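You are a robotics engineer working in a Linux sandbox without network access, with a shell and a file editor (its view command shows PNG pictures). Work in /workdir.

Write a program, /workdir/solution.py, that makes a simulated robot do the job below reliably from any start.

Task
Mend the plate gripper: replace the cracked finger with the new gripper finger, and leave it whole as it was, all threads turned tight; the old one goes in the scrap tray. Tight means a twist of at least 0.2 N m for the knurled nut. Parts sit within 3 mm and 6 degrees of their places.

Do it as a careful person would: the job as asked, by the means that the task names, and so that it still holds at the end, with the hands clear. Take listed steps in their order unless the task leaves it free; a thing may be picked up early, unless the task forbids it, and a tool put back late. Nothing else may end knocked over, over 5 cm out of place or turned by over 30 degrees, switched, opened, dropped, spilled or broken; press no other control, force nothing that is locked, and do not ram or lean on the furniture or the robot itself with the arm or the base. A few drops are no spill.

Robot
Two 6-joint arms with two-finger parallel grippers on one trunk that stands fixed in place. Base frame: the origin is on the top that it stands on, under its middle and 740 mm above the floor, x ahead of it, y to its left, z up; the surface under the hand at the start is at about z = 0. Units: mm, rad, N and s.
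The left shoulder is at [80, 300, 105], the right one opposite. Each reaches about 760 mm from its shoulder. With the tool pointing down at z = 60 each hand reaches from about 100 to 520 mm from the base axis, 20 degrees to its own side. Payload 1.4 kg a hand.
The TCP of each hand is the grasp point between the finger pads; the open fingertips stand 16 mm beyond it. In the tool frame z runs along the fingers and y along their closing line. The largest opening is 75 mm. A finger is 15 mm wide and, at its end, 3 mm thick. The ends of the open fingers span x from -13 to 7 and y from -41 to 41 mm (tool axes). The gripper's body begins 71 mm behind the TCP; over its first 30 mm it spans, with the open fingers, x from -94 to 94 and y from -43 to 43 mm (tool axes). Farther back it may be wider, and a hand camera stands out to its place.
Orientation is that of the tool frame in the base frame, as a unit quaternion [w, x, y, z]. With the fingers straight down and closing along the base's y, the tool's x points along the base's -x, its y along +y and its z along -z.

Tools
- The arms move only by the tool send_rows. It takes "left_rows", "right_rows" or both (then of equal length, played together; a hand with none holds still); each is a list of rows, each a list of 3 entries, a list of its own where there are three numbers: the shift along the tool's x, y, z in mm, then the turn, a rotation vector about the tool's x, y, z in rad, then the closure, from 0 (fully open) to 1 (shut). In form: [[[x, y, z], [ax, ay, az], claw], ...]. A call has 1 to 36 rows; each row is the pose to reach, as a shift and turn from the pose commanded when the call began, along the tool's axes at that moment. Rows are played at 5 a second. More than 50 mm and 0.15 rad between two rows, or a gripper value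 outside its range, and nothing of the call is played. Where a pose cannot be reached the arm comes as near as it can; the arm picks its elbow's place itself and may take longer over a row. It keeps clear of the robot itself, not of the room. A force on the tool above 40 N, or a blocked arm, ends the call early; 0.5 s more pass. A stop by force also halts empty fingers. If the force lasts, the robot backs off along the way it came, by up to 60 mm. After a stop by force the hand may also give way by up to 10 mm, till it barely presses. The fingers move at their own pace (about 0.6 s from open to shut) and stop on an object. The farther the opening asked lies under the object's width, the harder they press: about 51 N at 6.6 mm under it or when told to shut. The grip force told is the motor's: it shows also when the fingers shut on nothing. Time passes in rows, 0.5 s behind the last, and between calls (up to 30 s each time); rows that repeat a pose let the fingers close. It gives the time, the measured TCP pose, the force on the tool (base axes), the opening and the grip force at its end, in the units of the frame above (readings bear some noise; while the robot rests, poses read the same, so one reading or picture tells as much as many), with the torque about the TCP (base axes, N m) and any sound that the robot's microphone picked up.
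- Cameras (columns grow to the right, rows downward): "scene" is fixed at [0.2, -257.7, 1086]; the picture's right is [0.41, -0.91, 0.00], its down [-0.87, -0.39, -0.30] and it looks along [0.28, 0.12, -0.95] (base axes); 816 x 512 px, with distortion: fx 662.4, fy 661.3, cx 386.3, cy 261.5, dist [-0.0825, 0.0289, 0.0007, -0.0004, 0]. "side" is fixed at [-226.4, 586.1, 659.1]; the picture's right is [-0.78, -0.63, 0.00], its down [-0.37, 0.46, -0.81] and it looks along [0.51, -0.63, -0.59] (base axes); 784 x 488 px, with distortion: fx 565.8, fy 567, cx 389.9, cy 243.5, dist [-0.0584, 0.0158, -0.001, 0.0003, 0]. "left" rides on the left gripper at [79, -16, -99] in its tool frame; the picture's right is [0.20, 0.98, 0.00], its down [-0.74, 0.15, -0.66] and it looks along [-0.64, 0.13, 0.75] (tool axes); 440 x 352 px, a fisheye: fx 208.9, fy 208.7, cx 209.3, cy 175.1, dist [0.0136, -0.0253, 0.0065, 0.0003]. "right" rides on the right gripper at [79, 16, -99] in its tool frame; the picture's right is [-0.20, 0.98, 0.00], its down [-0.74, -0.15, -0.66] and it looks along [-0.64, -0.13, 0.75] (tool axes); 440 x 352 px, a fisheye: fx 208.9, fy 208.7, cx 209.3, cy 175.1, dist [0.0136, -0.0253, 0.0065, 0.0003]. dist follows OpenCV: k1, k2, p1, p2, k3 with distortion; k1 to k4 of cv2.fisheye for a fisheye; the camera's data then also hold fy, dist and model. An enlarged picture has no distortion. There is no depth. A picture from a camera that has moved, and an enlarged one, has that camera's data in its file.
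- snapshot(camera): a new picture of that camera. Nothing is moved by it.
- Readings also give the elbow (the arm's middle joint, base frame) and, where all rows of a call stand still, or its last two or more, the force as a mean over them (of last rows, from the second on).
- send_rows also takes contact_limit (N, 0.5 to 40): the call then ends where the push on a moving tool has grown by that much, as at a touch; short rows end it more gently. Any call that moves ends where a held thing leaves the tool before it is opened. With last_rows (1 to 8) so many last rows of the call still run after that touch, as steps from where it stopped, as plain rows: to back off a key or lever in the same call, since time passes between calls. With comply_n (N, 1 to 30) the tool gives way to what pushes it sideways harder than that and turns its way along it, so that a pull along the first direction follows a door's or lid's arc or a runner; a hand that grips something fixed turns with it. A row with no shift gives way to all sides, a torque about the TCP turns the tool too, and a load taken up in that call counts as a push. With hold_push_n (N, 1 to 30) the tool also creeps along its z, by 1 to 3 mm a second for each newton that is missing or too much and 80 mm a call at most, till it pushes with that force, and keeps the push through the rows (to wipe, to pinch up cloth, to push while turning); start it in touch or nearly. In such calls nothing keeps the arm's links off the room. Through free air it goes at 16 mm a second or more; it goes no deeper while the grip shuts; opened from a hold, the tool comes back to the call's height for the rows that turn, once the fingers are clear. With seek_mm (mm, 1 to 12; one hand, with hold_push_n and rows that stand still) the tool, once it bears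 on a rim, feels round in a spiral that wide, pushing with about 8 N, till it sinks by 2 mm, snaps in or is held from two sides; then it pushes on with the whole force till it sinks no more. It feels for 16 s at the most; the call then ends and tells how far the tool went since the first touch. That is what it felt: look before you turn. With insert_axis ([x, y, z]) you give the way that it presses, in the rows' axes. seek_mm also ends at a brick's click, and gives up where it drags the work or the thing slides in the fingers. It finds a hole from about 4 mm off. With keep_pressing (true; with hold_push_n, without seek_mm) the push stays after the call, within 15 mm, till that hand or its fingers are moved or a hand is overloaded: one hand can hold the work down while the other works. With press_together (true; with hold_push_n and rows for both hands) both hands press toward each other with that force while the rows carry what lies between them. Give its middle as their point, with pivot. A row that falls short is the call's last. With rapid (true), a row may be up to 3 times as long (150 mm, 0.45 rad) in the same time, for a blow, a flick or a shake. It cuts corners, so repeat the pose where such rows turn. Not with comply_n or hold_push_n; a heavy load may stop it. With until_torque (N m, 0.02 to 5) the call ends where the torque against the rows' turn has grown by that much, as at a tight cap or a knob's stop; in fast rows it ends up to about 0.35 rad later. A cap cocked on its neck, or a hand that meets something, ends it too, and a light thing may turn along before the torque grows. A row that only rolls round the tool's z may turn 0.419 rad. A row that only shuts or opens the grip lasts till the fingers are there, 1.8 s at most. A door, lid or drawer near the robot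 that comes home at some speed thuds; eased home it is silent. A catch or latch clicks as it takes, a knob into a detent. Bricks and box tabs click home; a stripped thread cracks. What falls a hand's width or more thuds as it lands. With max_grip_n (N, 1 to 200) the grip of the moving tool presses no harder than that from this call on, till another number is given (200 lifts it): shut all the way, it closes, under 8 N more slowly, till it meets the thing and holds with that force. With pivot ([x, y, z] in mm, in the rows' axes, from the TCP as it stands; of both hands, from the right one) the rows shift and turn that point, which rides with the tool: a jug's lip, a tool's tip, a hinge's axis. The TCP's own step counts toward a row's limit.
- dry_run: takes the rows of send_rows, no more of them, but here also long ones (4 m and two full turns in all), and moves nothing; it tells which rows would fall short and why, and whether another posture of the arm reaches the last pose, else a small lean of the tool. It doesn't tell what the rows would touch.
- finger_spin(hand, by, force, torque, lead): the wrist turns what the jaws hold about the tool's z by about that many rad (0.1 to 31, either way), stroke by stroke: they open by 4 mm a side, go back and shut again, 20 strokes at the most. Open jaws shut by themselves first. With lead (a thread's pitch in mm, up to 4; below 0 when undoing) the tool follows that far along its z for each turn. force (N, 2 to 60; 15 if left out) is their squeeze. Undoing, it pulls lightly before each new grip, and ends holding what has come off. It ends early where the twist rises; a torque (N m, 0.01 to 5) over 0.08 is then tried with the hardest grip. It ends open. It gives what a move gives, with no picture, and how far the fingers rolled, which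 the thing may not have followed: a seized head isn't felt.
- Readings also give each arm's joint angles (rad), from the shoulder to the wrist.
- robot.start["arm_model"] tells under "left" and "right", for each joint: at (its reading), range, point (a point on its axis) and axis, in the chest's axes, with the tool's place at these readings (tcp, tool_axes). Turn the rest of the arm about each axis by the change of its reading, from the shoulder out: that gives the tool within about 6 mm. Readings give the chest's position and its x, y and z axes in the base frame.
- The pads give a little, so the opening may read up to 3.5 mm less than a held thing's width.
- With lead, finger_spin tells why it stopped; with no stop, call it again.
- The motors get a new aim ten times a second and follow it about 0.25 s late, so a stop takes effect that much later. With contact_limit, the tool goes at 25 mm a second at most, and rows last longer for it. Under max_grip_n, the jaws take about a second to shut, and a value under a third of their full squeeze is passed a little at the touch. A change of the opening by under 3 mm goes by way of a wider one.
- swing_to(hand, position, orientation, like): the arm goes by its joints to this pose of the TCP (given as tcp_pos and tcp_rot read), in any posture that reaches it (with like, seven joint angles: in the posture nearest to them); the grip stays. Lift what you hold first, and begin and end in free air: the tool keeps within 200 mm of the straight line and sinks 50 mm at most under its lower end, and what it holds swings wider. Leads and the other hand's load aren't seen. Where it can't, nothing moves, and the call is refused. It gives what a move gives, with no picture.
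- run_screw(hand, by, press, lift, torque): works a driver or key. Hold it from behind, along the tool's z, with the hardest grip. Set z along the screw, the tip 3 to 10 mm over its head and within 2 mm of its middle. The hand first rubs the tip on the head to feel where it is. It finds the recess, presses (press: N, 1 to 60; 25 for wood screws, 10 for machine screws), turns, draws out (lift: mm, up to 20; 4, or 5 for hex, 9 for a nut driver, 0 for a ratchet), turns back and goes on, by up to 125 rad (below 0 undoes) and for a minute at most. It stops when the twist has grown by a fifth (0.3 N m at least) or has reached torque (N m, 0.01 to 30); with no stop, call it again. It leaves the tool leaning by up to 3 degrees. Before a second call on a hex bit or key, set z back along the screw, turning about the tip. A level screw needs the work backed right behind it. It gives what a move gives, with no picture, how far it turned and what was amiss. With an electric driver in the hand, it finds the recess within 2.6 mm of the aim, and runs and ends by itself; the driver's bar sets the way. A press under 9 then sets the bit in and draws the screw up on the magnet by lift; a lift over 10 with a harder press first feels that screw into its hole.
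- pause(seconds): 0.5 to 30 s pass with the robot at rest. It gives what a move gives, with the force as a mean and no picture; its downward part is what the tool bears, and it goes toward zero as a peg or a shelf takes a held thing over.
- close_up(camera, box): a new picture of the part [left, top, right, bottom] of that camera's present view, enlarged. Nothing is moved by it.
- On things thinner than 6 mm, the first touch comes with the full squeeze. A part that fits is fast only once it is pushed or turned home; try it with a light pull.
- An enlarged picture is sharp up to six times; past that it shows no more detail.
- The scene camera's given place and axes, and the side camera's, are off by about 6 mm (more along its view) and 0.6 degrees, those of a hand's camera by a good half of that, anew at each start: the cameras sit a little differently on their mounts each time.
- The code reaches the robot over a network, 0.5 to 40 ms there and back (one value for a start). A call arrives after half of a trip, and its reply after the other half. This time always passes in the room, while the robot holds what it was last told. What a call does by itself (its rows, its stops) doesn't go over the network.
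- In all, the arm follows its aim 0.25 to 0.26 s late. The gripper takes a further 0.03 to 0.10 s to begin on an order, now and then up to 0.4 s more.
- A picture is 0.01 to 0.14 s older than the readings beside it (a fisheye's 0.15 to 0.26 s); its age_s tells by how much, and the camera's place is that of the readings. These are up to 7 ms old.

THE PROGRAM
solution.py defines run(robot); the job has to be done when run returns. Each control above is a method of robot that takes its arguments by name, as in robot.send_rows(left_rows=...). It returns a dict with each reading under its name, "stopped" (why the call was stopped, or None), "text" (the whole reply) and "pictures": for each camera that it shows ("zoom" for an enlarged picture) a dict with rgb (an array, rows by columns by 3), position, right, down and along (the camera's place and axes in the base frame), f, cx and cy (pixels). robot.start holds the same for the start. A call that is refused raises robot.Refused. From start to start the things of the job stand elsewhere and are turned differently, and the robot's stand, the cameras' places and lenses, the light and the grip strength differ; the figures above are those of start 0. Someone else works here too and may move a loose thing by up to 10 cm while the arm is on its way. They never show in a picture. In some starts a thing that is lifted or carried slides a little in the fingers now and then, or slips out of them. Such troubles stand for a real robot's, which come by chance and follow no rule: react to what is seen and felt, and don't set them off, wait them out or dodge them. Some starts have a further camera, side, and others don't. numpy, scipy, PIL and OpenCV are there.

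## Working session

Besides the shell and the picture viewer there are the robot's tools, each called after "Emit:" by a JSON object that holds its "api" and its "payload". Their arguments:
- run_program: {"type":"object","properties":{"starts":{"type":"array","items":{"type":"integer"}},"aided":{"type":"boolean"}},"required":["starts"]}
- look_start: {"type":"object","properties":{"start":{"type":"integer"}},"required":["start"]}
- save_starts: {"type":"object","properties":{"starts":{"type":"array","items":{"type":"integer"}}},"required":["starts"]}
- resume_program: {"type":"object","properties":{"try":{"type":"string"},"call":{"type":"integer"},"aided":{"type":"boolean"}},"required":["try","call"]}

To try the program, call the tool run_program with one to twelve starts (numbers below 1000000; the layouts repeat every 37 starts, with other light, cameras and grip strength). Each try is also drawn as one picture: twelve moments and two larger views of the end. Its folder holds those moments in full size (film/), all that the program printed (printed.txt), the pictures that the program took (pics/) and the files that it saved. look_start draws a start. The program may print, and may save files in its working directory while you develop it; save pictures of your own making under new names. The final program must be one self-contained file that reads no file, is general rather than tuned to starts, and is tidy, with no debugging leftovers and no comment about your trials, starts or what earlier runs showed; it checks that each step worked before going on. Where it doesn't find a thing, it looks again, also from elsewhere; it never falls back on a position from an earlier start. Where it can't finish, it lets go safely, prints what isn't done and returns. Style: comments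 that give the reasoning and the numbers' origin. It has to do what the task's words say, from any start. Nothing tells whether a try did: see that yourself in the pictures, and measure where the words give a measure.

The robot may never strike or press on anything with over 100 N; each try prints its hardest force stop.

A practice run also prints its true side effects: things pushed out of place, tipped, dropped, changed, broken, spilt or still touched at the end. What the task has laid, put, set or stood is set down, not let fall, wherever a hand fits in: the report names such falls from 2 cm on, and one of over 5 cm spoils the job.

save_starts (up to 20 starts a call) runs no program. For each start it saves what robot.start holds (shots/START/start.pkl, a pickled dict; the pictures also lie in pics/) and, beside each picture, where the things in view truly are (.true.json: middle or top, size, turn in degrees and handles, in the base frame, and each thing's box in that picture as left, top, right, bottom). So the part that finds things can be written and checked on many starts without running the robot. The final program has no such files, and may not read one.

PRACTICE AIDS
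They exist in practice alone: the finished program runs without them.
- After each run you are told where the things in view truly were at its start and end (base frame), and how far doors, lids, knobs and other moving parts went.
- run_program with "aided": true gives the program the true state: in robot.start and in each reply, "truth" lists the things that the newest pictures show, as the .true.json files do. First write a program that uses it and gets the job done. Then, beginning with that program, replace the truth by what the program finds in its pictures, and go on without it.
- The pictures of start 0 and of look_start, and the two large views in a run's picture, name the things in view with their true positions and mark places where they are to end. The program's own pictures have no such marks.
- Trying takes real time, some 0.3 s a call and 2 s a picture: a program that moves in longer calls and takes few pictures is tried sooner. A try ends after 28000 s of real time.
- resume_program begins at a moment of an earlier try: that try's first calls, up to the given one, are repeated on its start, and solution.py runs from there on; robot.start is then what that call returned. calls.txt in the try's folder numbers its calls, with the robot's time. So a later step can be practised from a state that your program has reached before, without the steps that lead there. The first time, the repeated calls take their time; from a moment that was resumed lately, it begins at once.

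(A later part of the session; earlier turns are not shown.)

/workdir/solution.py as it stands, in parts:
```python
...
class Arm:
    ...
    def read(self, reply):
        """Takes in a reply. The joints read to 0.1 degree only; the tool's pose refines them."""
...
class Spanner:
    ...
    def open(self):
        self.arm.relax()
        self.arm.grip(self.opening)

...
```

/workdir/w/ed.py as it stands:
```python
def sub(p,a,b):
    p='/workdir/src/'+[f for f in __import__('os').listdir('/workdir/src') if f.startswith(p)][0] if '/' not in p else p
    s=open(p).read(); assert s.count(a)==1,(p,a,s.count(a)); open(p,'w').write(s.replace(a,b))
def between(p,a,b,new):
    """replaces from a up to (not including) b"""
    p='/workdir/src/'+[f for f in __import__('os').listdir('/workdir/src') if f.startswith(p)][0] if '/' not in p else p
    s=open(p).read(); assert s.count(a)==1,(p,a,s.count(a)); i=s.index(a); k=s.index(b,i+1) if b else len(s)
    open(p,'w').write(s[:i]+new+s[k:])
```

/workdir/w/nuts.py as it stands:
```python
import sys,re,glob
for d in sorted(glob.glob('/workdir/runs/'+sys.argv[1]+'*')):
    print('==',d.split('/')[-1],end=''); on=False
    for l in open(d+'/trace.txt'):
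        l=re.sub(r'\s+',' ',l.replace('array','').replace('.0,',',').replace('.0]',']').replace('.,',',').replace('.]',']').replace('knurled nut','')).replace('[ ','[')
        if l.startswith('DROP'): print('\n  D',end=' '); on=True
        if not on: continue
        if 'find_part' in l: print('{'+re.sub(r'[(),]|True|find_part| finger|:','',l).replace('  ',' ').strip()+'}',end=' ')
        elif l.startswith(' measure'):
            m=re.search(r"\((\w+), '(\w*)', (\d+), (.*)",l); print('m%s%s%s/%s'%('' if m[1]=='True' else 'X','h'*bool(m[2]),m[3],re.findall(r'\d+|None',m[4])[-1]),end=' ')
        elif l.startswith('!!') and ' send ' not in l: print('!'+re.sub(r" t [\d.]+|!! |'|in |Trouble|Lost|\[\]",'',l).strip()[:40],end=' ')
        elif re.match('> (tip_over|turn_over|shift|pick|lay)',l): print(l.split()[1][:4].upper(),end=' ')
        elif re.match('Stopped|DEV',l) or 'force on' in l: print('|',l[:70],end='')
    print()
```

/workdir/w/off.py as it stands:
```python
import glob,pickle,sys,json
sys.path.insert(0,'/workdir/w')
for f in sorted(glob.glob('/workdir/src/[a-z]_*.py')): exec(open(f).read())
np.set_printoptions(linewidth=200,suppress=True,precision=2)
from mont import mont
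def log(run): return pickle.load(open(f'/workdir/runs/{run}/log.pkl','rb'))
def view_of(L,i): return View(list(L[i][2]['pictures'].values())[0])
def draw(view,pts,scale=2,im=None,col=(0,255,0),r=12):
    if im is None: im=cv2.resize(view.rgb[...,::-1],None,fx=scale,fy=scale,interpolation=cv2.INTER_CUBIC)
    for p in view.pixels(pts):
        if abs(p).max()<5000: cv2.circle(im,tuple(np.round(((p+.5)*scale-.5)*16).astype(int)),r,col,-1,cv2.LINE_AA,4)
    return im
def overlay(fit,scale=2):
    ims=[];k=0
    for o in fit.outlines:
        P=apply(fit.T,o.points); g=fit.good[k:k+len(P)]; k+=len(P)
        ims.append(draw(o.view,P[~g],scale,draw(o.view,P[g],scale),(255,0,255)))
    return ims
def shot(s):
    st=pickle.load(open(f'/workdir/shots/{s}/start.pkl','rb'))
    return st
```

Emit:
{"api": "run_program", "payload": {"starts": [1043,1047,1050,1053,1039,1030], "aided": true}}

```text
start 1043: the program ran to its end; ended at 1014 s after 660 calls; force stops 0; side effects: none; picture: runs/060_start1043/film.png
truly, at the start (base frame, mm): gripper finger middle [207.0, 108.0, 42.0], turned 90.0 degrees; finger clamp middle [257.0, 108.0, 52.0], turned -90.0 degrees; gripper finger middle [256.0, -156.0, 23.0], turned -118.0 degrees; finger clamp middle [257.0, -8.0, 52.0], turned -90.0 degrees; knurled nut middle [268.0, 108.0, 65.0], turned -90.0 degrees; knurled nut middle [268.0, -8.0, 65.0], turned -90.0 degrees; cracked finger middle [207.0, -8.0, 42.0], turned -90.0 degrees; scrap top [320.0, 293.0, 4.0], turned -90.0 degrees; scrap tray middle [320.0, 293.0, 15.0], turned -90.0 degrees; leaflet middle [529.0, -182.0, 133.0], turned -103.0 degrees; spares rest middle [258.0, -157.0, 9.0], turned -118.0 degrees
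truly, at the end (base frame, mm): gripper finger middle [207.0, 108.0, 42.0], turned 90.0 degrees; finger clamp middle [257.0, 108.0, 52.0], turned -90.0 degrees; gripper finger middle [256.0, -156.0, 23.0], turned -118.0 degrees; finger clamp middle [257.0, -8.0, 52.0], turned -90.0 degrees; knurled nut middle [268.0, 108.0, 65.0], turned -90.0 degrees; knurled nut middle [388.0, -449.0, 9.0], turned 159.0 degrees; cracked finger middle [207.0, -8.0, 42.0], turned -90.0 degrees; scrap top [320.0, 293.0, 4.0], turned -90.0 degrees; scrap tray middle [320.0, 293.0, 15.0], turned -90.0 degrees; spares rest middle [258.0, -157.0, 9.0], turned -118.0 degrees
Not done: x40

start 1047: the program ran to its end; ended at 1066 s after 679 calls; force stops 0; side effects: none; picture: runs/060_start1047/film.png
truly, at the start (base frame, mm): gripper finger middle [207.0, 108.0, 42.0], turned 90.0 degrees; finger clamp middle [257.0, 108.0, 52.0], turned -90.0 degrees; gripper finger middle [114.0, -94.0, 23.0], turned -94.0 degrees; finger clamp middle [257.0, -8.0, 52.0], turned -90.0 degrees; knurled nut middle [268.0, 108.0, 65.0], turned -90.0 degrees; knurled nut middle [268.0, -8.0, 65.0], turned -90.0 degrees; cracked finger middle [207.0, -8.0, 42.0], turned -90.0 degrees; scrap top [265.0, 225.0, 4.0], turned -92.0 degrees; leaflet middle [532.0, -112.0, 133.0], turned -103.0 degrees; scrap tray middle [265.0, 225.0, 15.0], turned -92.0 degrees; spares rest middle [116.0, -95.0, 9.0], turned -94.0 degrees
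truly, at the end (base frame, mm): gripper finger middle [207.0, 108.0, 42.0], turned 90.0 degrees; finger clamp middle [257.0, 108.0, 52.0], turned -90.0 degrees; gripper finger middle [114.0, -94.0, 23.0], turned -94.0 degrees; finger clamp middle [257.0, -8.0, 52.0], turned -90.0 degrees; knurled nut middle [268.0, 108.0, 65.0], turned -90.0 degrees; knurled nut middle [235.0, 519.0, 14.0], turned -93.0 degrees; cracked finger middle [207.0, -8.0, 42.0], turned -90.0 degrees; scrap top [265.0, 225.0, 4.0], turned -92.0 degrees; scrap tray middle [265.0, 225.0, 15.0], turned -92.0 degrees; spares rest middle [116.0, -95.0, 9.0], turned -94.0 degrees
Not done: x40

start 1050: the program ran to its end; ended at 906 s after 537 calls; force stops 0; side effects: none; picture: runs/060_start1050/film.png
truly, at the start (base frame, mm): gripper finger middle [257.0, 8.0, 42.0], turned 90.0 degrees; finger clamp middle [307.0, 8.0, 52.0], turned -90.0 degrees; gripper finger middle [220.0, -202.0, 23.0], turned -71.0 degrees; finger clamp middle [307.0, -108.0, 52.0], turned -90.0 degrees; knurled nut middle [318.0, 8.0, 65.0], turned -90.0 degrees; knurled nut middle [318.0, -108.0, 65.0], turned -90.0 degrees; cracked finger middle [257.0, -108.0, 42.0], turned -90.0 degrees; scrap top [216.0, 136.0, 4.0], turned -84.0 degrees; leaflet middle [516.0, -355.0, 133.0], turned -87.0 degrees; spares rest middle [221.0, -202.0, 9.0], turned -71.0 degrees; scrap tray middle [216.0, 136.0, 15.0], turned -84.0 degrees
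truly, at the end (base frame, mm): gripper finger middle [257.0, 8.0, 42.0], turned 90.0 degrees; finger clamp middle [307.0, 8.0, 52.0], turned -90.0 degrees; gripper finger middle [220.0, -202.0, 23.0], turned -71.0 degrees; finger clamp middle [307.0, -108.0, 52.0], turned -90.0 degrees; knurled nut middle [318.0, 8.0, 65.0], turned -90.0 degrees; knurled nut middle [345.0, -288.0, 9.0], turned -109.0 degrees; cracked finger middle [256.0, -108.0, 42.0], turned -90.0 degrees; scrap top [216.0, 136.0, 4.0], turned -84.0 degrees; spares rest middle [221.0, -202.0, 9.0], turned -71.0 degrees; scrap tray middle [216.0, 136.0, 15.0], turned -84.0 degrees; leaflet middle [516.0, -355.0, 133.0], turned -87.0 degrees
Not done: x40

start 1053: the program ran to its end; ended at 950 s after 590 calls; force stops 0; side effects: none; picture: runs/060_start1053/film.png
truly, at the start (base frame, mm): gripper finger middle [257.0, 8.0, 42.0], turned 90.0 degrees; finger clamp middle [307.0, 8.0, 52.0], turned -90.0 degrees; gripper finger middle [244.0, -233.0, 23.0], turned -71.0 degrees; finger clamp middle [307.0, -108.0, 52.0], turned -90.0 degrees; knurled nut middle [318.0, 8.0, 65.0], turned -90.0 degrees; knurled nut middle [318.0, -108.0, 65.0], turned -90.0 degrees; cracked finger middle [257.0, -108.0, 42.0], turned -90.0 degrees; scrap top [230.0, 171.0, 4.0], turned -125.0 degrees; leaflet middle [581.0, -366.0, 133.0], turned -86.0 degrees; spares rest middle [245.0, -232.0, 9.0], turned -71.0 degrees; scrap tray middle [230.0, 171.0, 15.0], turned -125.0 degrees
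truly, at the end (base frame, mm): gripper finger middle [257.0, 8.0, 42.0], turned 90.0 degrees; finger clamp middle [307.0, 8.0, 52.0], turned -90.0 degrees; gripper finger middle [244.0, -232.0, 23.0], turned -71.0 degrees; finger clamp middle [307.0, -108.0, 52.0], turned -90.0 degrees; knurled nut middle [318.0, 8.0, 65.0], turned -90.0 degrees; knurled nut middle [447.0, 186.0, 9.0], turned 9.0 degrees; cracked finger middle [256.0, -108.0, 42.0], turned -90.0 degrees; scrap top [230.0, 171.0, 4.0], turned -125.0 degrees; spares rest middle [245.0, -231.0, 9.0], turned -71.0 degrees; scrap tray middle [230.0, 171.0, 15.0], turned -125.0 degrees
Not done: x40

start 1039: the program ran to its end; ended at 952 s after 570 calls; force stops 0; side effects: none; picture: runs/060_start1039/film.png
truly, at the start (base frame, mm): gripper finger middle [379.0, 34.0, 42.0], turned -135.0 degrees; finger clamp middle [343.0, 70.0, 52.0], turned 45.0 degrees; gripper finger middle [576.0, 91.0, 23.0], turned 43.0 degrees; finger clamp middle [425.0, 152.0, 52.0], turned 45.0 degrees; knurled nut middle [335.0, 78.0, 65.0], turned 45.0 degrees; knurled nut middle [417.0, 160.0, 65.0], turned 45.0 degrees; cracked finger middle [461.0, 116.0, 42.0], turned 45.0 degrees; scrap top [218.0, 27.0, 4.0], turned 62.0 degrees; leaflet middle [453.0, 511.0, 133.0], turned 32.0 degrees; spares rest middle [575.0, 92.0, 9.0], turned 43.0 degrees; scrap tray middle [218.0, 27.0, 15.0], turned 62.0 degrees
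truly, at the end (base frame, mm): gripper finger middle [379.0, 34.0, 42.0], turned -135.0 degrees; finger clamp middle [343.0, 70.0, 52.0], turned 45.0 degrees; gripper finger middle [576.0, 91.0, 23.0], turned 43.0 degrees; finger clamp middle [425.0, 153.0, 52.0], turned 45.0 degrees; knurled nut middle [335.0, 78.0, 65.0], turned 45.0 degrees; knurled nut middle [230.0, -215.0, 9.0], turned 94.0 degrees; cracked finger middle [461.0, 116.0, 42.0], turned 45.0 degrees; scrap top [218.0, 27.0, 4.0], turned 62.0 degrees; leaflet middle [453.0, 511.0, 133.0], turned 32.0 degrees; scrap tray middle [218.0, 27.0, 15.0], turned 62.0 degrees; spares rest middle [575.0, 92.0, 9.0], turned 43.0 degrees
Not done: x40

start 1030: the program ran to its end; ended at 1037 s after 631 calls; force stops 0; side effects: none; picture: runs/060_start1030/film.png
truly, at the start (base frame, mm): gripper finger middle [257.0, 108.0, 42.0], turned 90.0 degrees; finger clamp middle [307.0, 108.0, 52.0], turned -90.0 degrees; gripper finger middle [235.0, -153.0, 23.0], turned -57.0 degrees; finger clamp middle [307.0, -8.0, 52.0], turned -90.0 degrees; knurled nut middle [318.0, 108.0, 65.0], turned -90.0 degrees; knurled nut middle [318.0, -8.0, 65.0], turned -90.0 degrees; cracked finger middle [257.0, -8.0, 42.0], turned -90.0 degrees; scrap top [302.0, 242.0, 4.0], turned -52.0 degrees; scrap tray middle [302.0, 242.0, 15.0], turned -52.0 degrees; leaflet middle [582.0, -287.0, 133.0], turned -86.0 degrees; spares rest middle [236.0, -152.0, 9.0], turned -57.0 degrees
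truly, at the end (base frame, mm): gripper finger middle [257.0, 108.0, 42.0], turned 90.0 degrees; finger clamp middle [307.0, 108.0, 52.0], turned -90.0 degrees; gripper finger middle [235.0, -153.0, 23.0], turned -57.0 degrees; finger clamp middle [307.0, -8.0, 52.0], turned -90.0 degrees; knurled nut middle [318.0, 108.0, 65.0], turned -90.0 degrees; knurled nut middle [417.0, 422.0, 9.0], turned 80.0 degrees; cracked finger middle [256.0, -8.0, 42.0], turned -90.0 degrees; scrap top [302.0, 242.0, 4.0], turned -52.0 degrees; scrap tray middle [302.0, 242.0, 15.0], turned -52.0 degrees; spares rest middle [236.0, -152.0, 9.0], turned -57.0 degrees
Not done: x40
```

```bash
cd /workdir && python3 w/nuts.py 060 | cut -c1-1500
```

```text
== 060_start1030
  D {[364 -41 9] [0 -0 -12] [372 -54 11] -24 166} PICK m0/166 !pick reach_for TIP_ PICK mX0/166 m13/166 !pick reach_for TIP_ SHIF m0/166 m15/166 !shift reach_for TIP_ PICK m11/166 !pick reach_for TIP_ PICK mX0/166 m13/166 !pick reach_for TIP_ SHIF m1/166 m1/166 m1/166 ![] shift shift {[365 -67 9] [-0 0 43] [373 -81 9] -25 180} PICK m0/180 !pick reach_for TIP_ PICK m0/180 m0/180 mh0/180 LAY mh1/179 m0/180 PICK m1/180 mh1/180 LAY mh82/97 m89/90 TIP_ PICK m89/90 m89/90 mh90/89 LAY mh8/9 m0/0 PICK m0/0 mh1/0 mh1/1 
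  D {[434 342 9] [-0 0 -80] [441 329 9] -85 0} PICK m0/0 mh1/2 mh1/2 
  D {[437 390 9] [-0 0 -59] [445 376 9] 82 180} PICK m1/180 !pick reach_for TIP_ PICK m1/180 m1/180 m1/180 mh0/179 LAY mh2/178 m1/178 PICK mX1/178 m2/178 mX2/178 m2/178 m2/178 mh1/179 LAY mh82/99 m90/90 TIP_ PICK m89/90 m88/90 mh88/90 LAY mh7/11 m0/0 PICK m0/0 m1/0 mh2/1 mh1/2 
  D {[417 440 13] [63 74 65] [424 425 13] 94 90} TIP_ PICK m90/90 mh88/90 LAY mh90/87 m90/90 PICK m89/90 m88/90 m88/90 mh89/91 LAY mh8/12 mX0/0 m0/0 
== 060_start1039
  D {[437 259 9] [0 0 -22] [444 260 9] 98 0} PICK m0/0 mh1/1 mh0/1 
  D {[475 203 9] [-0 -0 124] [482 204 9] -31 180} PICK m0/180 !pick reach_for TIP_ PICK m1/180 mh2/179 LAY mh2/179 m0/180 PICK m1/180 m1/180 mh2/179 LAY mh82/99 m90/90 TIP_ PICK m90/90 mh90/92 LAY mh89/92 m90/90 PICK m90/90 mh89/90 LAY mh7/8 m0/0 PICK m0/0 mh1/0 mh0/1 
  D {[341 -56 9] [0 -0 -12] [348 -55 9] 71 180} PICK m0/180 !pick reach_for TIP_ PICK m1/180 mh1/180 LAY mh83/98 m90/90 TIP_ PICK m90/90 mh89/93 LAY mh89/92 m90/90 PICK m90/90 m90/90 mh89/91 LAY mh9/9 m0/0 PICK m0/0 m1/0 mh1/1 mh2/3 
  D {[290 -219 13] [79 49 38] [298 -219 14] 56 90} TIP_ PICK m90/90 m90/90 mh89/89 LAY mh9/10 m1/0 PICK m1/0 m1/0 mh1/0 mh1/1 
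  D {[302 -218 9] [-0 -0 -2] [309 -219 9] 87 0} PICK m0/0 m0/0 mh1/0 mh2/2 
  D {[223 -215 9] [0 0 36] [230 -215 9] 94 180} 
== 060_start1043
  D {[296 -123 9] [-0 0 -168] [312 -120 9] -69 180} {new  [240 -158 23] [12 -6 -28] [256 -156 23] -118 0} PICK m1/180 !pick reach_for {new  [240 -158 21] [12 -5 -28] [256 -156 23] -118 0} TIP_ PICK m1/180 m1/180 mh1/180 LAY mh1/179 m0/180 PICK m0/180 mh1/180 LAY mh0/179 m0/180 PICK m0/180 mh1/179 LAY mh82/95 mX90/0 mX90/0 m90/0 TIP_ PICK mX90/0 mX90/0 mX90/0 ![] pick expect {[284 -350 9] [0 0 59] [301 -348 9] 44 0} PICK m0/0 m1/0 mh1/1 mh1/1 
  D {[361 -399 13] [84 -44 -55] [378 -397 14] -61 90} TIP_ PICK m89/90 m88/90 m88/90 mh88/90 LAY mh7/9 m0/0 PICK m0/0 mh2/1 mh0/1 
  D {[295 -469 13] [79 -57 -67] [313 -466 14] 103 90} {new  [240 -158 23] [12 -6 -28] [256 -156 23] -118 0} TIP_ PICK m83/90 m83/90 !pick reach_for {new  [240 -158 21] [12 -5 -28] [256 -156 23] -118 0} TIP_ PICK mX90/90 m87/90 m87/90 mh86/90 LAY mh7/10 m0/0 PICK m0/0 m1/0 mh2/2 mh0/2 
  D {False False [388 -449 9] 159 180} {False False [388 -449 9] 159 180} {False False [388 -449 9] 159 180} ![the was not found] review look_for {False False [388 -449 9] 159 180} {False False [388 -449 9] 159 180} {False False [388 -449 9] 159 180} ![the was not found] review look_for {False False [388 -449 9] 159 180} {False False [388 -449 9] 159 180} {False False [388 -449 9] 159 180} ![the was not found] review look_for {False False [388 -449 9] 159 180} {False False [388 -449 9] 159 180} {False False [388 -449 9] 159 180} ![the was not found] review look_for | Stopped: the was not found 
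== 060_start1047
  D {[303 -56 9] [0 0 127] [302 -58 9] -150 180} PICK m1/180 !pick reach_for TIP_ PICK m1/180 m1/180 mh1/179 LAY mh1/178 m0/177 PICK m1/177 mh2/180 LAY mh82/97 m90/90 TIP_ PICK m90/90 m90/90 mh89/90 LAY mh90/91 m90/90 PICK m90/90 m89/90 m89/90 mh89/90 LAY mh9/10 m0/0 PICK m1/0 mh0/1 mh0/1 
  D {[327 -56 9] [-0 0 -92] [325 -58 9] -130 180} PICK m0/180 !pick reach_for TIP_ PICK m1/180 ![] pick grasp {[327 -56 9] [-0 0 -150] [325 -58 9] -130 180} SHIF m0/180 !shift reach_for TIP_ PICK m1/180 m1/180 ![] pick grasp {[327 -56 9] [-0 0 -92] [325 -58 9] -130 180} PICK m0/180 !pick reach_for TIP_ SHIF m1/180 m0/180 ![] shift shift {[329 -73 9] [0 -0 178] [327 -75 9] -131 180} PICK m0/180 !pick reach_for TIP_ PICK m0/180 mh1/179 LAY mh0/180 m0/180 PICK m0/180 m1/180 mh2/180 LAY mh83/98 m90/90 TIP_ PICK m90/90 m90/90 mh84/92 LAY ![the left hand has no free way] lay trav TIP_ LAY mXh90/86 mX90/90 mX90/90 ![] lay expect {False False [235 519 14] -93 90} {False False [235 519 14] -93 90} {False False [235 519 14] -93 90} ![the was not found] review look_for {False False [235 519 14] -93 90} {False False [235 519 14] -93 90} {False False [235 519 14] -93 90} ![the was not found] review look_for {False False [235 519 14] -93 90} {False False [235 519 14] -93 90} {False False [235 519 14] -93 90} ![the was not found] review look_for | Stopped: the was not found 
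== 060_start1050
  D {[383 -214 9] [0 0 149] [390 -220 9] -53 180} ![no hand gets at the ] plan plan {[383 -214 9] [0 0 25] [390 -220 9] -53 180} PICK m0/180 !pick reach_for TIP_ SHIF m1/180 m1/180 ![] shift shift {[366 -220 9] [0 0 154] [372 -226 9] -50 180} PICK mX0/180 mX0/180 mX0/180 ![] pick expect {[330 -311 9] [-0 0 -123] [336 -317 9] -49 180} PICK m1/180 !pick reach_for TIP_ SHIF m0/180 m1/180 ![] shift shift {[322 -291 9] [-0 0 -100] [328 -298 9] -48 180} PICK m0/180 !pick reach_for TIP_ PICK m0/180 m0/180 mh1/180 LAY mh0/179 m0/180 PICK m0/180 mh1/179 LAY mh81/99 m89/90 TIP_ PICK m90/90 mh90/90 LAY mh90/91 m90/90 PICK m90/90 mh90/90 LAY mh8/9 m1/0 PICK m0/0 mh1/1 mh0/1 
  D {[289 -275 9] [0 0 44] [295 -281 9] -30 180} PICK m1/180 !pick reach_for TIP_ PICK m1/180 mh1/180 LAY mh1/179 m1/179 PICK m1/179 m1/179 m1/179 mh1/180 LAY mh82/98 m90/90 TIP_ PICK m90/90 mh90/90 LAY mh89/91 m90/90 PICK ![the right hand has no free way] pick tr TIP_ PICK ![the right hand has no free way] pick tr TIP_ SHIF m90/90 ![] shift shift {[298 -286 13] [80 -55 -65] [303 -292 14] 103 90} TIP_ PICK m90/90 mh89/91 LAY mh90/91 m90/90 PICK m90/90 mh90/90 LAY mh8/8 m0/0 
== 060_start1053
  D {[323 -234 9] [-0 0 -114] [339 -227 9] -32 180} PICK m1/180 !pick reach_for TIP_ PICK m1/180 mh1/178 LAY mh0/178 m0/180 PICK m1/180 m1/180 m1/180 mh1/178 LAY mh82/98 m90/90 TIP_ PICK m89/90 m89/90 mh88/90 LAY mh88/87 m90/90 PICK m90/90 m90/90 mh89/90 LAY mh9/10 m0/0 PICK m0/0 mh1/1 mh0/1 
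  D {[442 124 9] [-0 0 11] [459 133 9] -84 180} PICK mX0/180 mX0/180 mX0/180 ![] pick expect {[473 190 9] [0 0 134] [490 199 9] -84 180} PICK m0/180 !pick reach_for TIP_ SHIF m0/180 m1/180 ![] shift shift {[499 192 9] [-0 0 24] [516 201 9] -85 180} PICK m1/180 !pick reach_for TIP_ PICK m1/180 m2/180 mh2/179 LAY mh1/178 m0/178 PICK m0/178 mh1/180 LAY mh81/100 m90/90 TIP_ PICK m90/90 mh90/89 LAY mh90/90 m90/90 PICK m90/90 m89/90 m89/90 mh89/90 LAY mh8/10 m0/0 PICK m0/0 mh0/0 mh0/0 
  D {[462 184 9] [0 0 112] [479 193 9] -49 180} PICK m1/180 !pick reach_for TIP_ PICK m1/180 m1/180 m2/180 mh1/179 LAY mh0/178 m0/180 PICK m0/180 m1/180 m1/180 ![] pick grasp {[414 177 9] [0 0 114] [430 186 9] 7 180} PICK m0/180 !pick reach_for TIP_ SHIF m1/180 m1/180 ![] shift shift {[431 177 9] [0 0 114] [447 186 9] 9 180} 
```

```bash
cd /workdir && cp -r src w/src_bak11 && w/build.sh && wc -l solution.py && awk 'length>120{print FILENAME": "FNR": "length}' solution.py; ls w/src_bak11; cat w/build.sh
```

```text
1950 solution.py
solution.py: 1437: 121
a_geom.py
b_vision.py
c_models.py
d_arm.py
e_eyes.py
f_plan.py
g_hands.py
h_nut.py
i_job.py
#!/bin/bash
# usage: w/build.sh extra.py...  -> solution.py = src/*.py + extras
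cd /workdir; cat src/[a-z]_*.py "$@" > solution.py; python3 -c "import ast;ast.parse(open('solution.py').read())"
```

```bash
cd /workdir && diff -ru w/src_bak9 src | head -700
```

```text
diff -ru w/src_bak9/b_vision.py src/b_vision.py
--- w/src_bak9/b_vision.py	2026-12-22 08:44:56.280556493 +0000
+++ src/b_vision.py	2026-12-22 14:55:08.457406085 +0000
@@ -15,7 +15,7 @@
         self.dist = np.array(picture.get("dist", np.zeros(5)), float)
         axes = np.array([picture["right"], picture["down"], picture["along"]]).T
         self.pose = pose(picture["position"], Rotation.from_matrix(axes).as_matrix())
-        self.slopes = {}
+        self.slopes, self.mask = {}, 1
 
     def pixels(self, P):
         """Where points given in camera axes appear."""
@@ -47,6 +47,12 @@
             ok &= norm(off, axis=-1) < w / 2 - 4 - margin
         return ok
 
+    def confine(self, whole, mask):
+        """Leaves only the edges within a mask, which is given for the same camera's whole view."""
+        grid = np.indices(self.rgb.shape[1::-1]).T
+        uv = whole.pixels(self.rays(grid)).reshape(grid.shape).astype(np.float32)
+        self.mask = cv2.remap(mask, uv, None, cv2.INTER_NEAREST)[..., None]
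+
     def slope(self, blur):
         """Colour gradients relative to the local brightness, so that shade matters little.
         A step of s in log colour gives a peak of about s."""
@@ -54,7 +60,7 @@
             rgb = self.rgb.astype(np.float32)
             level = cv2.GaussianBlur(rgb, (0, 0), 2.5 * blur) + DARK_LEVEL
             soft = cv2.GaussianBlur(rgb, (0, 0), blur)
-            self.slopes[blur] = [cv2.Sobel(soft, cv2.CV_32F, *way) * (2.5 * blur / 8) / level
+            self.slopes[blur] = [cv2.Sobel(soft, cv2.CV_32F, *way) * (2.5 * blur / 8) / level * self.mask
                                  for way in ((1, 0), (0, 1))]
         return self.slopes[blur]
 
@@ -276,10 +282,13 @@
         return np.concatenate([o.misfit(T) for o in self.outlines])
 
 
+def best_of(fits):
+    return max(filter(None, fits), key=lambda fit: (fit.hued, fit.worth), default=None)
+
+
 def best_fit(view, shape, guesses, frame, reach, spread, others, up, prior=None, most=4):
     """Tries each guess up to reach mm aside along the x and y of frame, and fits the best few."""
     outlines = [(Outline(view, shape, T, others, up), T) for T in guesses]
     trials = [sweep(outline, T, frame[:3, :2].T, reach) for outline, T in outlines if len(outline.points) > 15]
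     starts = [T for _, T in sorted(trials, key=lambda trial: -trial[0])[:most]] + [prior] * (prior is not None)
-    fits = [Fit([view], shape, T, T if prior is None else prior, spread, frame, others, up) for T in starts]
-    return max(fits, key=lambda fit: (fit.hued, fit.worth), default=None)
+    return best_of(Fit([view], shape, T, T if prior is None else prior, spread, frame, others, up) for T in starts)
diff -ru w/src_bak9/c_models.py src/c_models.py
--- w/src_bak9/c_models.py	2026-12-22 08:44:56.280598666 +0000
+++ src/c_models.py	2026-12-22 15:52:34.443483168 +0000
@@ -70,9 +70,10 @@
     return [(box(-32.9, 10.9, -12.9, 12.9, 0, CLAMP_THICK), RED)] + holes
 
 
-def nut_solids():
-    return [(lathe(0, 0, (12.9, 4.3), (12.9, 16.6), (12.2, NUT_HEIGHT), sides=24), KNOB),
-            (lathe(0, 0, (8, 0), (8, 4.3)), KNOB), hole(0, 3.2, NUT_HEIGHT, (18, 17, 16))]
+def nut_solids(colours=KNOB):
+    holes = [hole(0, 3.2, z, (18, 17, 16)) for z in (0, NUT_HEIGHT)]
+    return [(lathe(0, 0, (12.9, 4.3), (12.9, 16.6), (12.2, NUT_HEIGHT), sides=24), colours),
+            (lathe(0, 0, (8, 0), (8, 4.3)), colours)] + holes
 
 
 def lifted(solids, height):
diff -ru w/src_bak9/e_eyes.py src/e_eyes.py
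--- w/src_bak9/e_eyes.py	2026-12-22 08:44:56.280620583 +0000
+++ src/e_eyes.py	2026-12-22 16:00:04.037812510 +0000
@@ -2,13 +2,17 @@
 
 # ---------------------------------------------------------------- looking
 
+def table_colour(view, camera):
+    uv = view.pixels(apply(inv(camera), TABLE_GRID))
+    columns, rows = uv[view.shows(uv)].astype(int).T
+    return np.median(view.rgb[rows, columns], axis=0)
+
+
 def spots(view, camera, colour, size):
     """The pixels round which a patch of that colour, about size mm wide, is likeliest.
     Light and glare change how far a colour lies from the table's, but hardly in which direction."""
-    uv = view.pixels(apply(inv(camera), TABLE_GRID))
-    columns, rows = uv[view.shows(uv)].astype(int).T
     way = tone(colour, 0.75) - tone(TABLE, 0.75)  # brightness counts less than hue
-    seen = (tone(view.rgb, 0.75) - tone(np.median(view.rgb[rows, columns], axis=0), 0.75)) / norm(way)
+    seen = (tone(view.rgb, 0.75) - tone(table_colour(view, camera), 0.75)) / norm(way)
     along = seen @ unit(way)
     like = np.maximum(np.minimum(along, 1) - norm(seen - along[..., None] * unit(way), axis=-1), 0)
     return peaks(like, size * view.f / camera[2, 3])
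@@ -29,7 +33,8 @@
 
 def convincing(fit, thing, share):
     """Does a fit have the thing's colours, that share of its outline, and more than a scrap of it in sight?"""
-    return fit.hued and fit.share > share and fit.count > len(thing.shape.points) / 12
+    scrap = min(len(thing.shape.points) / 12, np.ptp(thing.shape.corners[:, 0]))  # a round thing shows few of its edges
+    return fit.hued and fit.share > share and fit.count > scrap
 
 
 # The part of the table that the arms can work on.
@@ -37,6 +42,8 @@
 CHANGE = 0.08   # in log colour; the scene's grain makes less than that
 JAW_ROOM = 18   # 9 mm a side allow for the arm's errors away from the plate gripper
 TIGHT_ROOM = 8  # will do for a part that the hand's camera has just measured
+STEEPEST = 0.72  # a tool that leans so far keeps its body 9 mm above the table that the nut lies on
+UPTURNED = nudge([0, 0, NUT_HEIGHT, np.pi, 0, 0])  # the nut on its head
 
 
 class Thing:
@@ -45,6 +52,8 @@
 
     def __init__(self, name, solids, spacing, margin=0.0, glossy=False):
         self.name, self.solids, self.shape, self.margin = name, solids, Shape(solids, spacing, glossy), margin
+        self.plain = self.shape  # what is fitted from afar, and where it has tipped over
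+        self.strayed = False     # whether it had to be searched for, and no hand's camera has seen it since
         self.T, self.holder = None, None
 
     def where(self):
@@ -63,10 +72,8 @@
         super().__init__(name, solids, 2.0, glossy=True)
         self.colour, self.seat, self.holds, self.heights, self.yaws = colour, seat, holds, heights, yaws
         self.stances = [self.lying(roll) for roll in rolls]
-        self.first_place = None  # where its middle was in the first picture of the whole bench
+        self.first_pose = None   # where it was in the first picture of the whole bench
         self.misses = 0          # how often in a row a hand has failed to pick it up
-        self.turned = 0.0        # of a nut: how far the hands have turned it in all; undoing counts up
-        self.unscrewed = 0.0     # of a nut: how far above its seat it is, by the count of its turns
 
     def lying(self, roll):
         """Its pose with that roll, on the ground, about the origin."""
@@ -94,6 +101,23 @@
         return np.ptp(points[np.abs(points[:, 0]) < 7.5, 1])
 
 
+class Nut(Part):
+    """A knurled nut, on the stud that is y mm from the side to be mended."""
+
+    def __init__(self, name, y):
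+        super().__init__(name, nut_solids(), KNOB[0], flat(0, y, NUT_SEAT), (0, np.pi / 2, np.pi), [(0, 0, 9)],
+                         [NUT_GRIP - 9], [np.arange(12) * np.pi / 6])
+        self.plain = Shape(nut_solids([KNOB[1]] * 2), 2.0, glossy=True)  # a lying drum's top has no edge
+        self.turned = 0.0     # how far the hands have turned it in all; undoing counts up
+        self.unscrewed = 0.0  # how far above its seat it is, by the count of its turns
+
+    def grips(self):
+        """The last ones lean so far that the hand can give it a quarter turn on the table, by leaning the other way."""
+        middle = nudge([*self.holds[0], -roll_of(self.stance()), 0, 0])
+        return super().grips() + [[backed(middle @ downward((0, 0, 1), yaw, lean), 11) for yaw in self.yaws[0]]
+                                  for lean in (STEEPEST, -STEEPEST)]
+
+
 class Bench:
     """What is known of the things on the table, and the ways of finding out more."""
 
@@ -110,9 +134,7 @@
         # above the clamp's. A finger is best held at its centre of mass, and deep in the jaws where there
         # is room below it.
         quarter, ends = np.pi / 2, (0, np.pi)
-        self.nut, self.other_nut = [
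-            Part(name, nut_solids(), KNOB[0], flat(0, y, NUT_SEAT), (0, quarter, np.pi), [(0, 0, 9)], [NUT_GRIP - 9],
-                 [np.arange(12) * np.pi / 6]) for name, y in (("knurled nut", 0), ("other knurled nut", SPAN))]
+        self.nut, self.other_nut = Nut("knurled nut", 0), Nut("other knurled nut", SPAN)
         self.clamp = Part("clamp", clamp_solids(), RED[0], flat(0, 0, CLAMP_SEAT), (0, quarter),
                           [(PIN / 2, 0, CLAMP_THICK / 2)], [11.3], [ends, (quarter, -quarter)])
         holds = [(x, y, FINGER_THICK / 2) for x, y in ((-57.5, -2), (-70, -2), (-48, -2), (-88, -1.5), (HEAD, 0))]
@@ -165,17 +187,22 @@
 
     # -- with the scene camera
 
-    def hunt(self, thing, shape, point, stances, reach):
-        """The best fit of a shape within reach mm of a point, at any yaw. A stance is its pose about that point."""
+    def hunt(self, thing, shape, point, stances, reach, mask=None):
+        """The best fit of a shape within reach mm of a point, at any yaw, and within 2 px of a mask of the
+        scene's picture. A stance is its pose about that point."""
         back = inv(self.overhead)
         radius = norm(apply(stances[0], shape.corners)[:, :2], axis=1).max()
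         view = self.enlarged(apply(back, point + lathe(0, 0, (radius + reach / 2, 0))))
-        n = int(np.pi * radius * view.f / (4.5 * norm(apply(back, point)))) + 1  # its ends are within 4.5 px of a guess
-        guesses = [back @ flat(*point, 2 * np.pi * k / n) @ stance for stance in stances for k in range(n)]
+        if mask is not None:
+            view.confine(self.scene, cv2.dilate(mask, np.ones((5, 5))))
+        # One of the guesses has its ends within 4.5 px, and its edges' direction within 0.1 rad.
+        n = max(int(np.pi * radius * view.f / (4.5 * norm(apply(back, point)))) + 1, 32)
+        places = [back @ flat(*point, 2 * np.pi * k / n) for k in range(n)]
         # The camera's given place is off by about 8 mm and 0.01 rad until the plate gripper has been seen.
         spread = [20, 20, 8, 0.01, 0.01, 0.2] if thing is self.unit else [20, 20, 2, 0.01, 0.01, 0.2]
-        return best_fit(view, shape, guesses, back @ pose(point), reach, spread,
-                        self.around(self.overhead, thing), self.overhead[2, :3])
+        others, up = self.around(self.overhead, thing), self.overhead[2, :3]
+        return best_of(best_fit(view, shape, [T @ stance for T in places], places[0], reach, spread, others, up)
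+                       for stance in stances)
 
     def search(self, thing, colour, size, mark, reach, shape=None):
         """Finds a thing that stands on the table by a patch of colour, size mm wide, at its point mark."""
@@ -219,8 +246,7 @@
         """The new finger belongs on the rest's rails; if it isn't there, the bench round it is searched."""
         if not self.find_rest():
             return False
-        self.new.first_place = self.rest.T[:3, 3] + [0, 0, REST_TOP]
-        fit = self.hunt(self.new, self.new.shape, self.new.first_place, self.new.stances[:1], 10)
+        fit = self.hunt(self.new, self.new.shape, self.rest.T[:3, 3] + [0, 0, REST_TOP], self.new.stances[:1], 10)
         if fit and fit.share > 0.4:
             self.new.T = self.overhead @ fit.T
             return True
@@ -256,24 +282,34 @@
         back = inv(self.overhead)
         frame = back @ flat(*apply(guesses[0], thing.shape.middle), heading(guesses[0]))
         view = self.enlarged(np.vstack([apply(back @ T, thing.shape.corners) for T in guesses]))
-        fit = best_fit(view, thing.shape, [back @ T for T in guesses], frame, 12, [8, 8, 2, slant, slant / 2, 0.1],
+        fit = best_fit(view, thing.plain, [back @ T for T in guesses], frame, 12, [8, 8, 2, slant, slant / 2, 0.1],
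                        self.around(self.overhead, thing), self.overhead[2, :3], most=10)
         return fit if fit and convincing(fit, thing, 0.5) else None
 
-    def mistaken(self, part, fit, change):
-        """Does a fit show something else: a known part, or what has been there from the start?"""
+    def possible(self, part, view, change):
+        """The mask of where a part can be: where the scene has changed by more than a thin line, or where
+        the part was at first. The plate gripper's rails or the other finger might else be taken for it."""
+        if part.first_pose is None:
+            return np.ones(change.shape, np.uint8)
+        if part is self.nut:  # even in glare it is darker than the table, unlike a finger's head with its hole
+            change = change * (view.rgb.sum(-1) < table_colour(view, self.overhead).sum())
+        uv = self.scene.pixels(apply(inv(self.overhead) @ part.first_pose, part.shape.corners))
+        return cv2.fillConvexPoly(cv2.medianBlur(np.uint8(change > CHANGE), 7), cv2.convexHull(np.int32(uv.round())), 1)
+
+    def mistaken(self, part, fit, mask):
+        """Does a fit show something else: a known part, or what lies mostly outside the mask?"""
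         middle = apply(fit.T, part.shape.middle)
         known = [other.centre() for other in self.standing(part) if other in self.parts] + [self.other_nut.centre()]
         uv = self.scene.pixels(apply(fit.T, np.vstack(part.shape.cores))).astype(np.float32)
-        same = np.median(cv2.remap(change, uv[:, :1], uv[:, 1:], cv2.INTER_LINEAR)) < CHANGE
         return (norm(np.cross(apply(inv(self.overhead), known), unit(middle)), axis=1).min() < 7
-                or same and norm(apply(self.overhead, middle) - part.first_place) > 60)
+                or cv2.remap(mask, uv[None], None, cv2.INTER_NEAREST).mean() < 0.5)
 
-    def clues(self, part, near, view, change):
-        """Points where the scene has changed or shows a part's colour, the nearest to a point first."""
+    def clues(self, part, near, view, change, mask):
+        """Points by the mask where the scene has changed or shows a part's colour, the nearest to a point first."""
         size = np.ptp(part.shape.corners[:, 0]) / 2
         uv = np.vstack([peaks(np.minimum(change, 0.5) - CHANGE, size * view.f / self.overhead[2, 3]),
                         spots(view, self.overhead, part.colour, size)])
+        uv = uv[cv2.dilate(mask, np.ones((31, 31)))[uv[:, 1], uv[:, 0]] > 0]  # a peak may lie between two patches
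         points, origin = [near], self.overhead[:3, 3]
         if len(uv):
             depth = cast(self.around(self.overhead, part), view.rays(uv), self.overhead[2, :3])[0]
@@ -290,27 +326,32 @@
         found = [(seated.worth, seated)] if seated else []
         view = self.picture("scene")
         change = norm(tone(view.rgb, 0) - tone(self.first_scene.rgb, 0), axis=-1)
-        for point in self.clues(part, apply(last, part.shape.middle), view, change):
+        mask = self.possible(part, view, change)
+        for point in self.clues(part, apply(last, part.shape.middle), view, change, mask):
             if any(fit.share > 0.75 for _, fit in found):
                 break
             level = self.rested(part, flat(*point, heading(last)) @ part.stances[0])
             point = np.r_[point[:2], apply(level, part.shape.middle)[2] - part.shape.middle[2]]
-            fit = self.hunt(part, part.shape, point, part.stances, 10 + np.ptp(part.shape.corners[:, 0]) / 4)
+            fit = self.hunt(part, part.plain, point, part.stances, 10 + np.ptp(part.shape.corners[:, 0]) / 4, mask)
             if not fit or fit.share < 0.3:
                 continue
-            if convincing(fit, part, 0.75) and not self.mistaken(part, fit, change):
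+            if convincing(fit, part, 0.75) and not self.mistaken(part, fit, mask):
                 found.append((0.6 * fit.worth, fit))
             # How it can lie depends on where it is, which each round tells better; so each is trusted more.
-            for slant, trust in ((0.15, 0.75), (0.04, 0.95)):
+            # The nut is kept level: aslant, it looks the same from above as upside down.
+            for slant, trust in [(0.02, 0.95)] if part is self.nut else [(0.15, 0.75), (0.04, 0.95)]:
                 closer = self.confirm(part, self.tumbled(part, self.overhead @ fit.T), slant)
-                if closer and not self.mistaken(part, closer, change):
+                if closer and not self.mistaken(part, closer, mask):
                     fit = closer
                     found.append((trust * fit.worth, fit))
         if found:
-            part.T = self.overhead @ max(found, key=lambda entry: entry[0])[1].T
+            part.T, part.strayed = self.overhead @ max(found, key=lambda entry: entry[0])[1].T, True
             # The clamp's two ends look alike; it has hardly turned by more than a quarter.
             if part is self.clamp and part.T[2, 2] > 0.8 and part.T[:3, 0] @ last[:3, 0] < 0:
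                 part.T = part.T @ flat(PIN, 0, 0, np.pi)
+            # From above, so do the nut's. It counts as upright till a hand's camera has seen it aslant.
+            if part is self.nut and part.T[2, 2] < -0.8:
+                part.T = part.T @ UPTURNED
         return bool(found)
 
     # -- with a hand's camera
@@ -365,11 +406,14 @@
         step = 3 / norm(np.ptp(thing.shape.corners, axis=0) / 2)  # moves its ends by 3 mm
         turns = [0] if knurled else range(-4, 5)
         guesses = [frame @ flat(0, 0, 0, k * step) @ inv(frame) @ T for k in turns]
+        shape = thing.shape if tilt(thing.where()) < 0.5 else thing.plain
+        if knurled and thing.strayed and prior is None:
+            guesses.append(T @ UPTURNED)
         others, up = self.around(camera, thing, arm), camera[2, :3]
-        fit = best_fit(view, thing.shape, guesses, frame, 12, spread, others, up, prior)
+        fit = best_fit(view, shape, guesses, frame, 12, spread, others, up, prior)
         if thing in self.parts and not (fit and fit.share > (0.45 if knurled else 0.8)):
             # It may have slid or tumbled farther. That is believed where it fits the picture much better.
-            free = best_fit(view, thing.shape, guesses, frame, 12, [10] * 3 + [0.2] * 3, others, up)
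+            free = best_fit(view, shape, guesses, frame, 12, [10] * 3 + [0.2] * 3, others, up)
             if free and free.hued and free.share > 0.45 and (
                     not fit or free.share > fit.share + 0.12 and free.count > fit.count):
                 fit, thing.held = free, arm.eye @ free.T
@@ -378,7 +422,7 @@
         least = 0.35 if knurled and mounted else 0.45 if knurled or thing is self.tray else 0.57
         if not (fit and fit.hued and fit.share > least):
             return False
-        thing.T = (arm.eye if thing.holder else camera) @ fit.T
+        thing.T, thing.strayed = (arm.eye if thing.holder else camera) @ fit.T, False
         return True
 
     def look(self, arm, thing=None):
diff -ru w/src_bak9/f_plan.py src/f_plan.py
--- w/src_bak9/f_plan.py	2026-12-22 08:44:56.280757413 +0000
+++ src/f_plan.py	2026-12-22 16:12:09.930572924 +0000
@@ -23,8 +23,10 @@
                 or abs(wrapped(arm.bearing(tool[:3, 3]) - heading(tool) + np.pi)) > 2.2):
             return False
         q, points = arm.joints(tool), apply(tool, arm.hull(opening))
+        sway = 30 * (tilt(tool) - 0.25)  # of its body: the arm's errors were learnt with the tool nearly upright
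         return (q is not None and (np.minimum(q - arm.low, arm.high - q) > SPARE_RANGE).all()
-                and min(points[:, 2].min(), self.room(points, part)) > 1)
+                and min(points[:, 2].min(), self.room(points, part)) > 1
+                and (sway < 1 or self.room(apply(tool, arm.body), part) > sway))
 
     def serves(self, arm, part, grip, T, jaw_room=JAW_ROOM):
         """Can that arm hold the part so at pose T, lift it straight off, and get away from the tall things?"""
@@ -77,7 +79,8 @@
                 break
         else:
             raise Trouble("no hand gets at the %s" % part.name)
-        takers = [option for option in options if any(any(reaching([option], goal, float_by)) for goal in goals[:12])]
+        some = goals[::len(goals) // 50 + 1]
+        takers = [option for option in options if any(any(reaching([option], goal, float_by)) for goal in some)]
         between = (part.centre() + apply(goals[0], part.shape.middle)) / 2
         for place in islice(self.free_places(part, between), 1500) if takers else ():
             giver = next(reaching(givers[:12], place, FLOAT), None)
@@ -169,7 +172,7 @@
         self.look_for(self.new, self.find_spare)
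         self.first_scene = self.picture("scene")
         for part in self.parts:
-            part.first_place = part.centre()
+            part.first_pose = part.T
 
     def look_for(self, thing, find, parkings=((), (2.0, 0.6), (0.3, 1.0))):
         """Tries to find a thing, and again with the arms elsewhere, as they may hide it or shade it."""
@@ -200,7 +203,6 @@
                 fit = self.confirm(thing, [self.rested(thing, thing.T), thing.T])
                 if fit:
                     thing.T = self.overhead @ fit.T
-                # A poor fit may be to something else: a finger's hole matches half of the nut's outline.
-                if not fit or thing in self.parts and fit.share < 0.65:
+                if not fit or thing in (self.clamp, self.old, self.new) and fit.share < 0.65:  # they fit to 0.75 or more
                     finders[thing]()  # it may just be hidden; a hand looks again before it touches it
         self.missing.clear()
diff -ru w/src_bak9/g_hands.py src/g_hands.py
--- w/src_bak9/g_hands.py	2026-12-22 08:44:56.280715506 +0000
+++ src/g_hands.py	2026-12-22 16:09:28.376695173 +0000
@@ -169,12 +169,13 @@
         self.lay(arm, part, goal)
 
     def tip_over(self, part):
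-        """Gives a part a quarter turn towards the right way up: it is set down tilted past its balance.
-        That is at 0.5 rad for a finger on its edge, and at 0.9 and 1.0 for the nut on its side and on its head."""
+        """Gives a part a quarter turn towards the right way up: it is set down tilted past its balance, which is at
+        0.5 rad for a finger on its edge. The nut would wobble and roll away, so it is set down almost level."""
         roll, stance = roll_of(part.stance()), part.stance()
-        way, angle = -np.sign(roll), 0.95 if abs(roll) < 2 else 1.2
-        places = [T @ inv(stance) for T in islice(self.free_places(part, part.centre()), 300)]
-        arm, goal = self.bring(part, [T @ part.lying(roll + way * angle) for T in places], FLOAT)
+        way, (angle, float_by) = -np.sign(roll), (2 * STEEPEST, 0) if part is self.nut else (0.95, FLOAT)
+        # A leaning hand needs much room, so the places are picked from a wide area.
+        places = [T @ inv(stance) for T in islice(self.free_places(part, part.centre()), 0, 2100, 7)]
+        arm, goal = self.bring(part, [T @ part.lying(roll + way * angle) for T in places], float_by)
         self.lay(arm, part, goal, goal @ inv(part.lying(roll + way * angle)) @ part.lying(roll + way * np.pi / 2))
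 
     def turn_over(self, part):
```

```bash
cd /workdir && python3 - <<'E'
exec(open('w/ed.py').read())
sub('f_',"""                if not fit or thing in (self.clamp, self.old, self.new) and fit.share < 0.65:  # they fit to 0.75 or more
""","""                # The flat parts show three quarters of their outline; a poorer fit may be to something else.
                if not fit or thing in (self.clamp, self.old, self.new) and fit.share < 0.65:
""")
E
w/build.sh && awk 'length>120{print FILENAME": "FNR": "length}' solution.py; rm -rf w/src_bak11; cp -r src w/src_bak11; grep -n "truth\|open(\|imwrite\|pickle" solution.py; (timeout 400 python3 w/mock.py 5 2>&1 | tail -3)
```

```text
1739:    def open(self):
1746:        self.open()
1753:        self.open()
5 ok 7s [-1.4, 1.4] knu:r3.8 knu>r cla>r cra>l new>r cla>r knu>r knu:r3.8 oth:l2.7 
```

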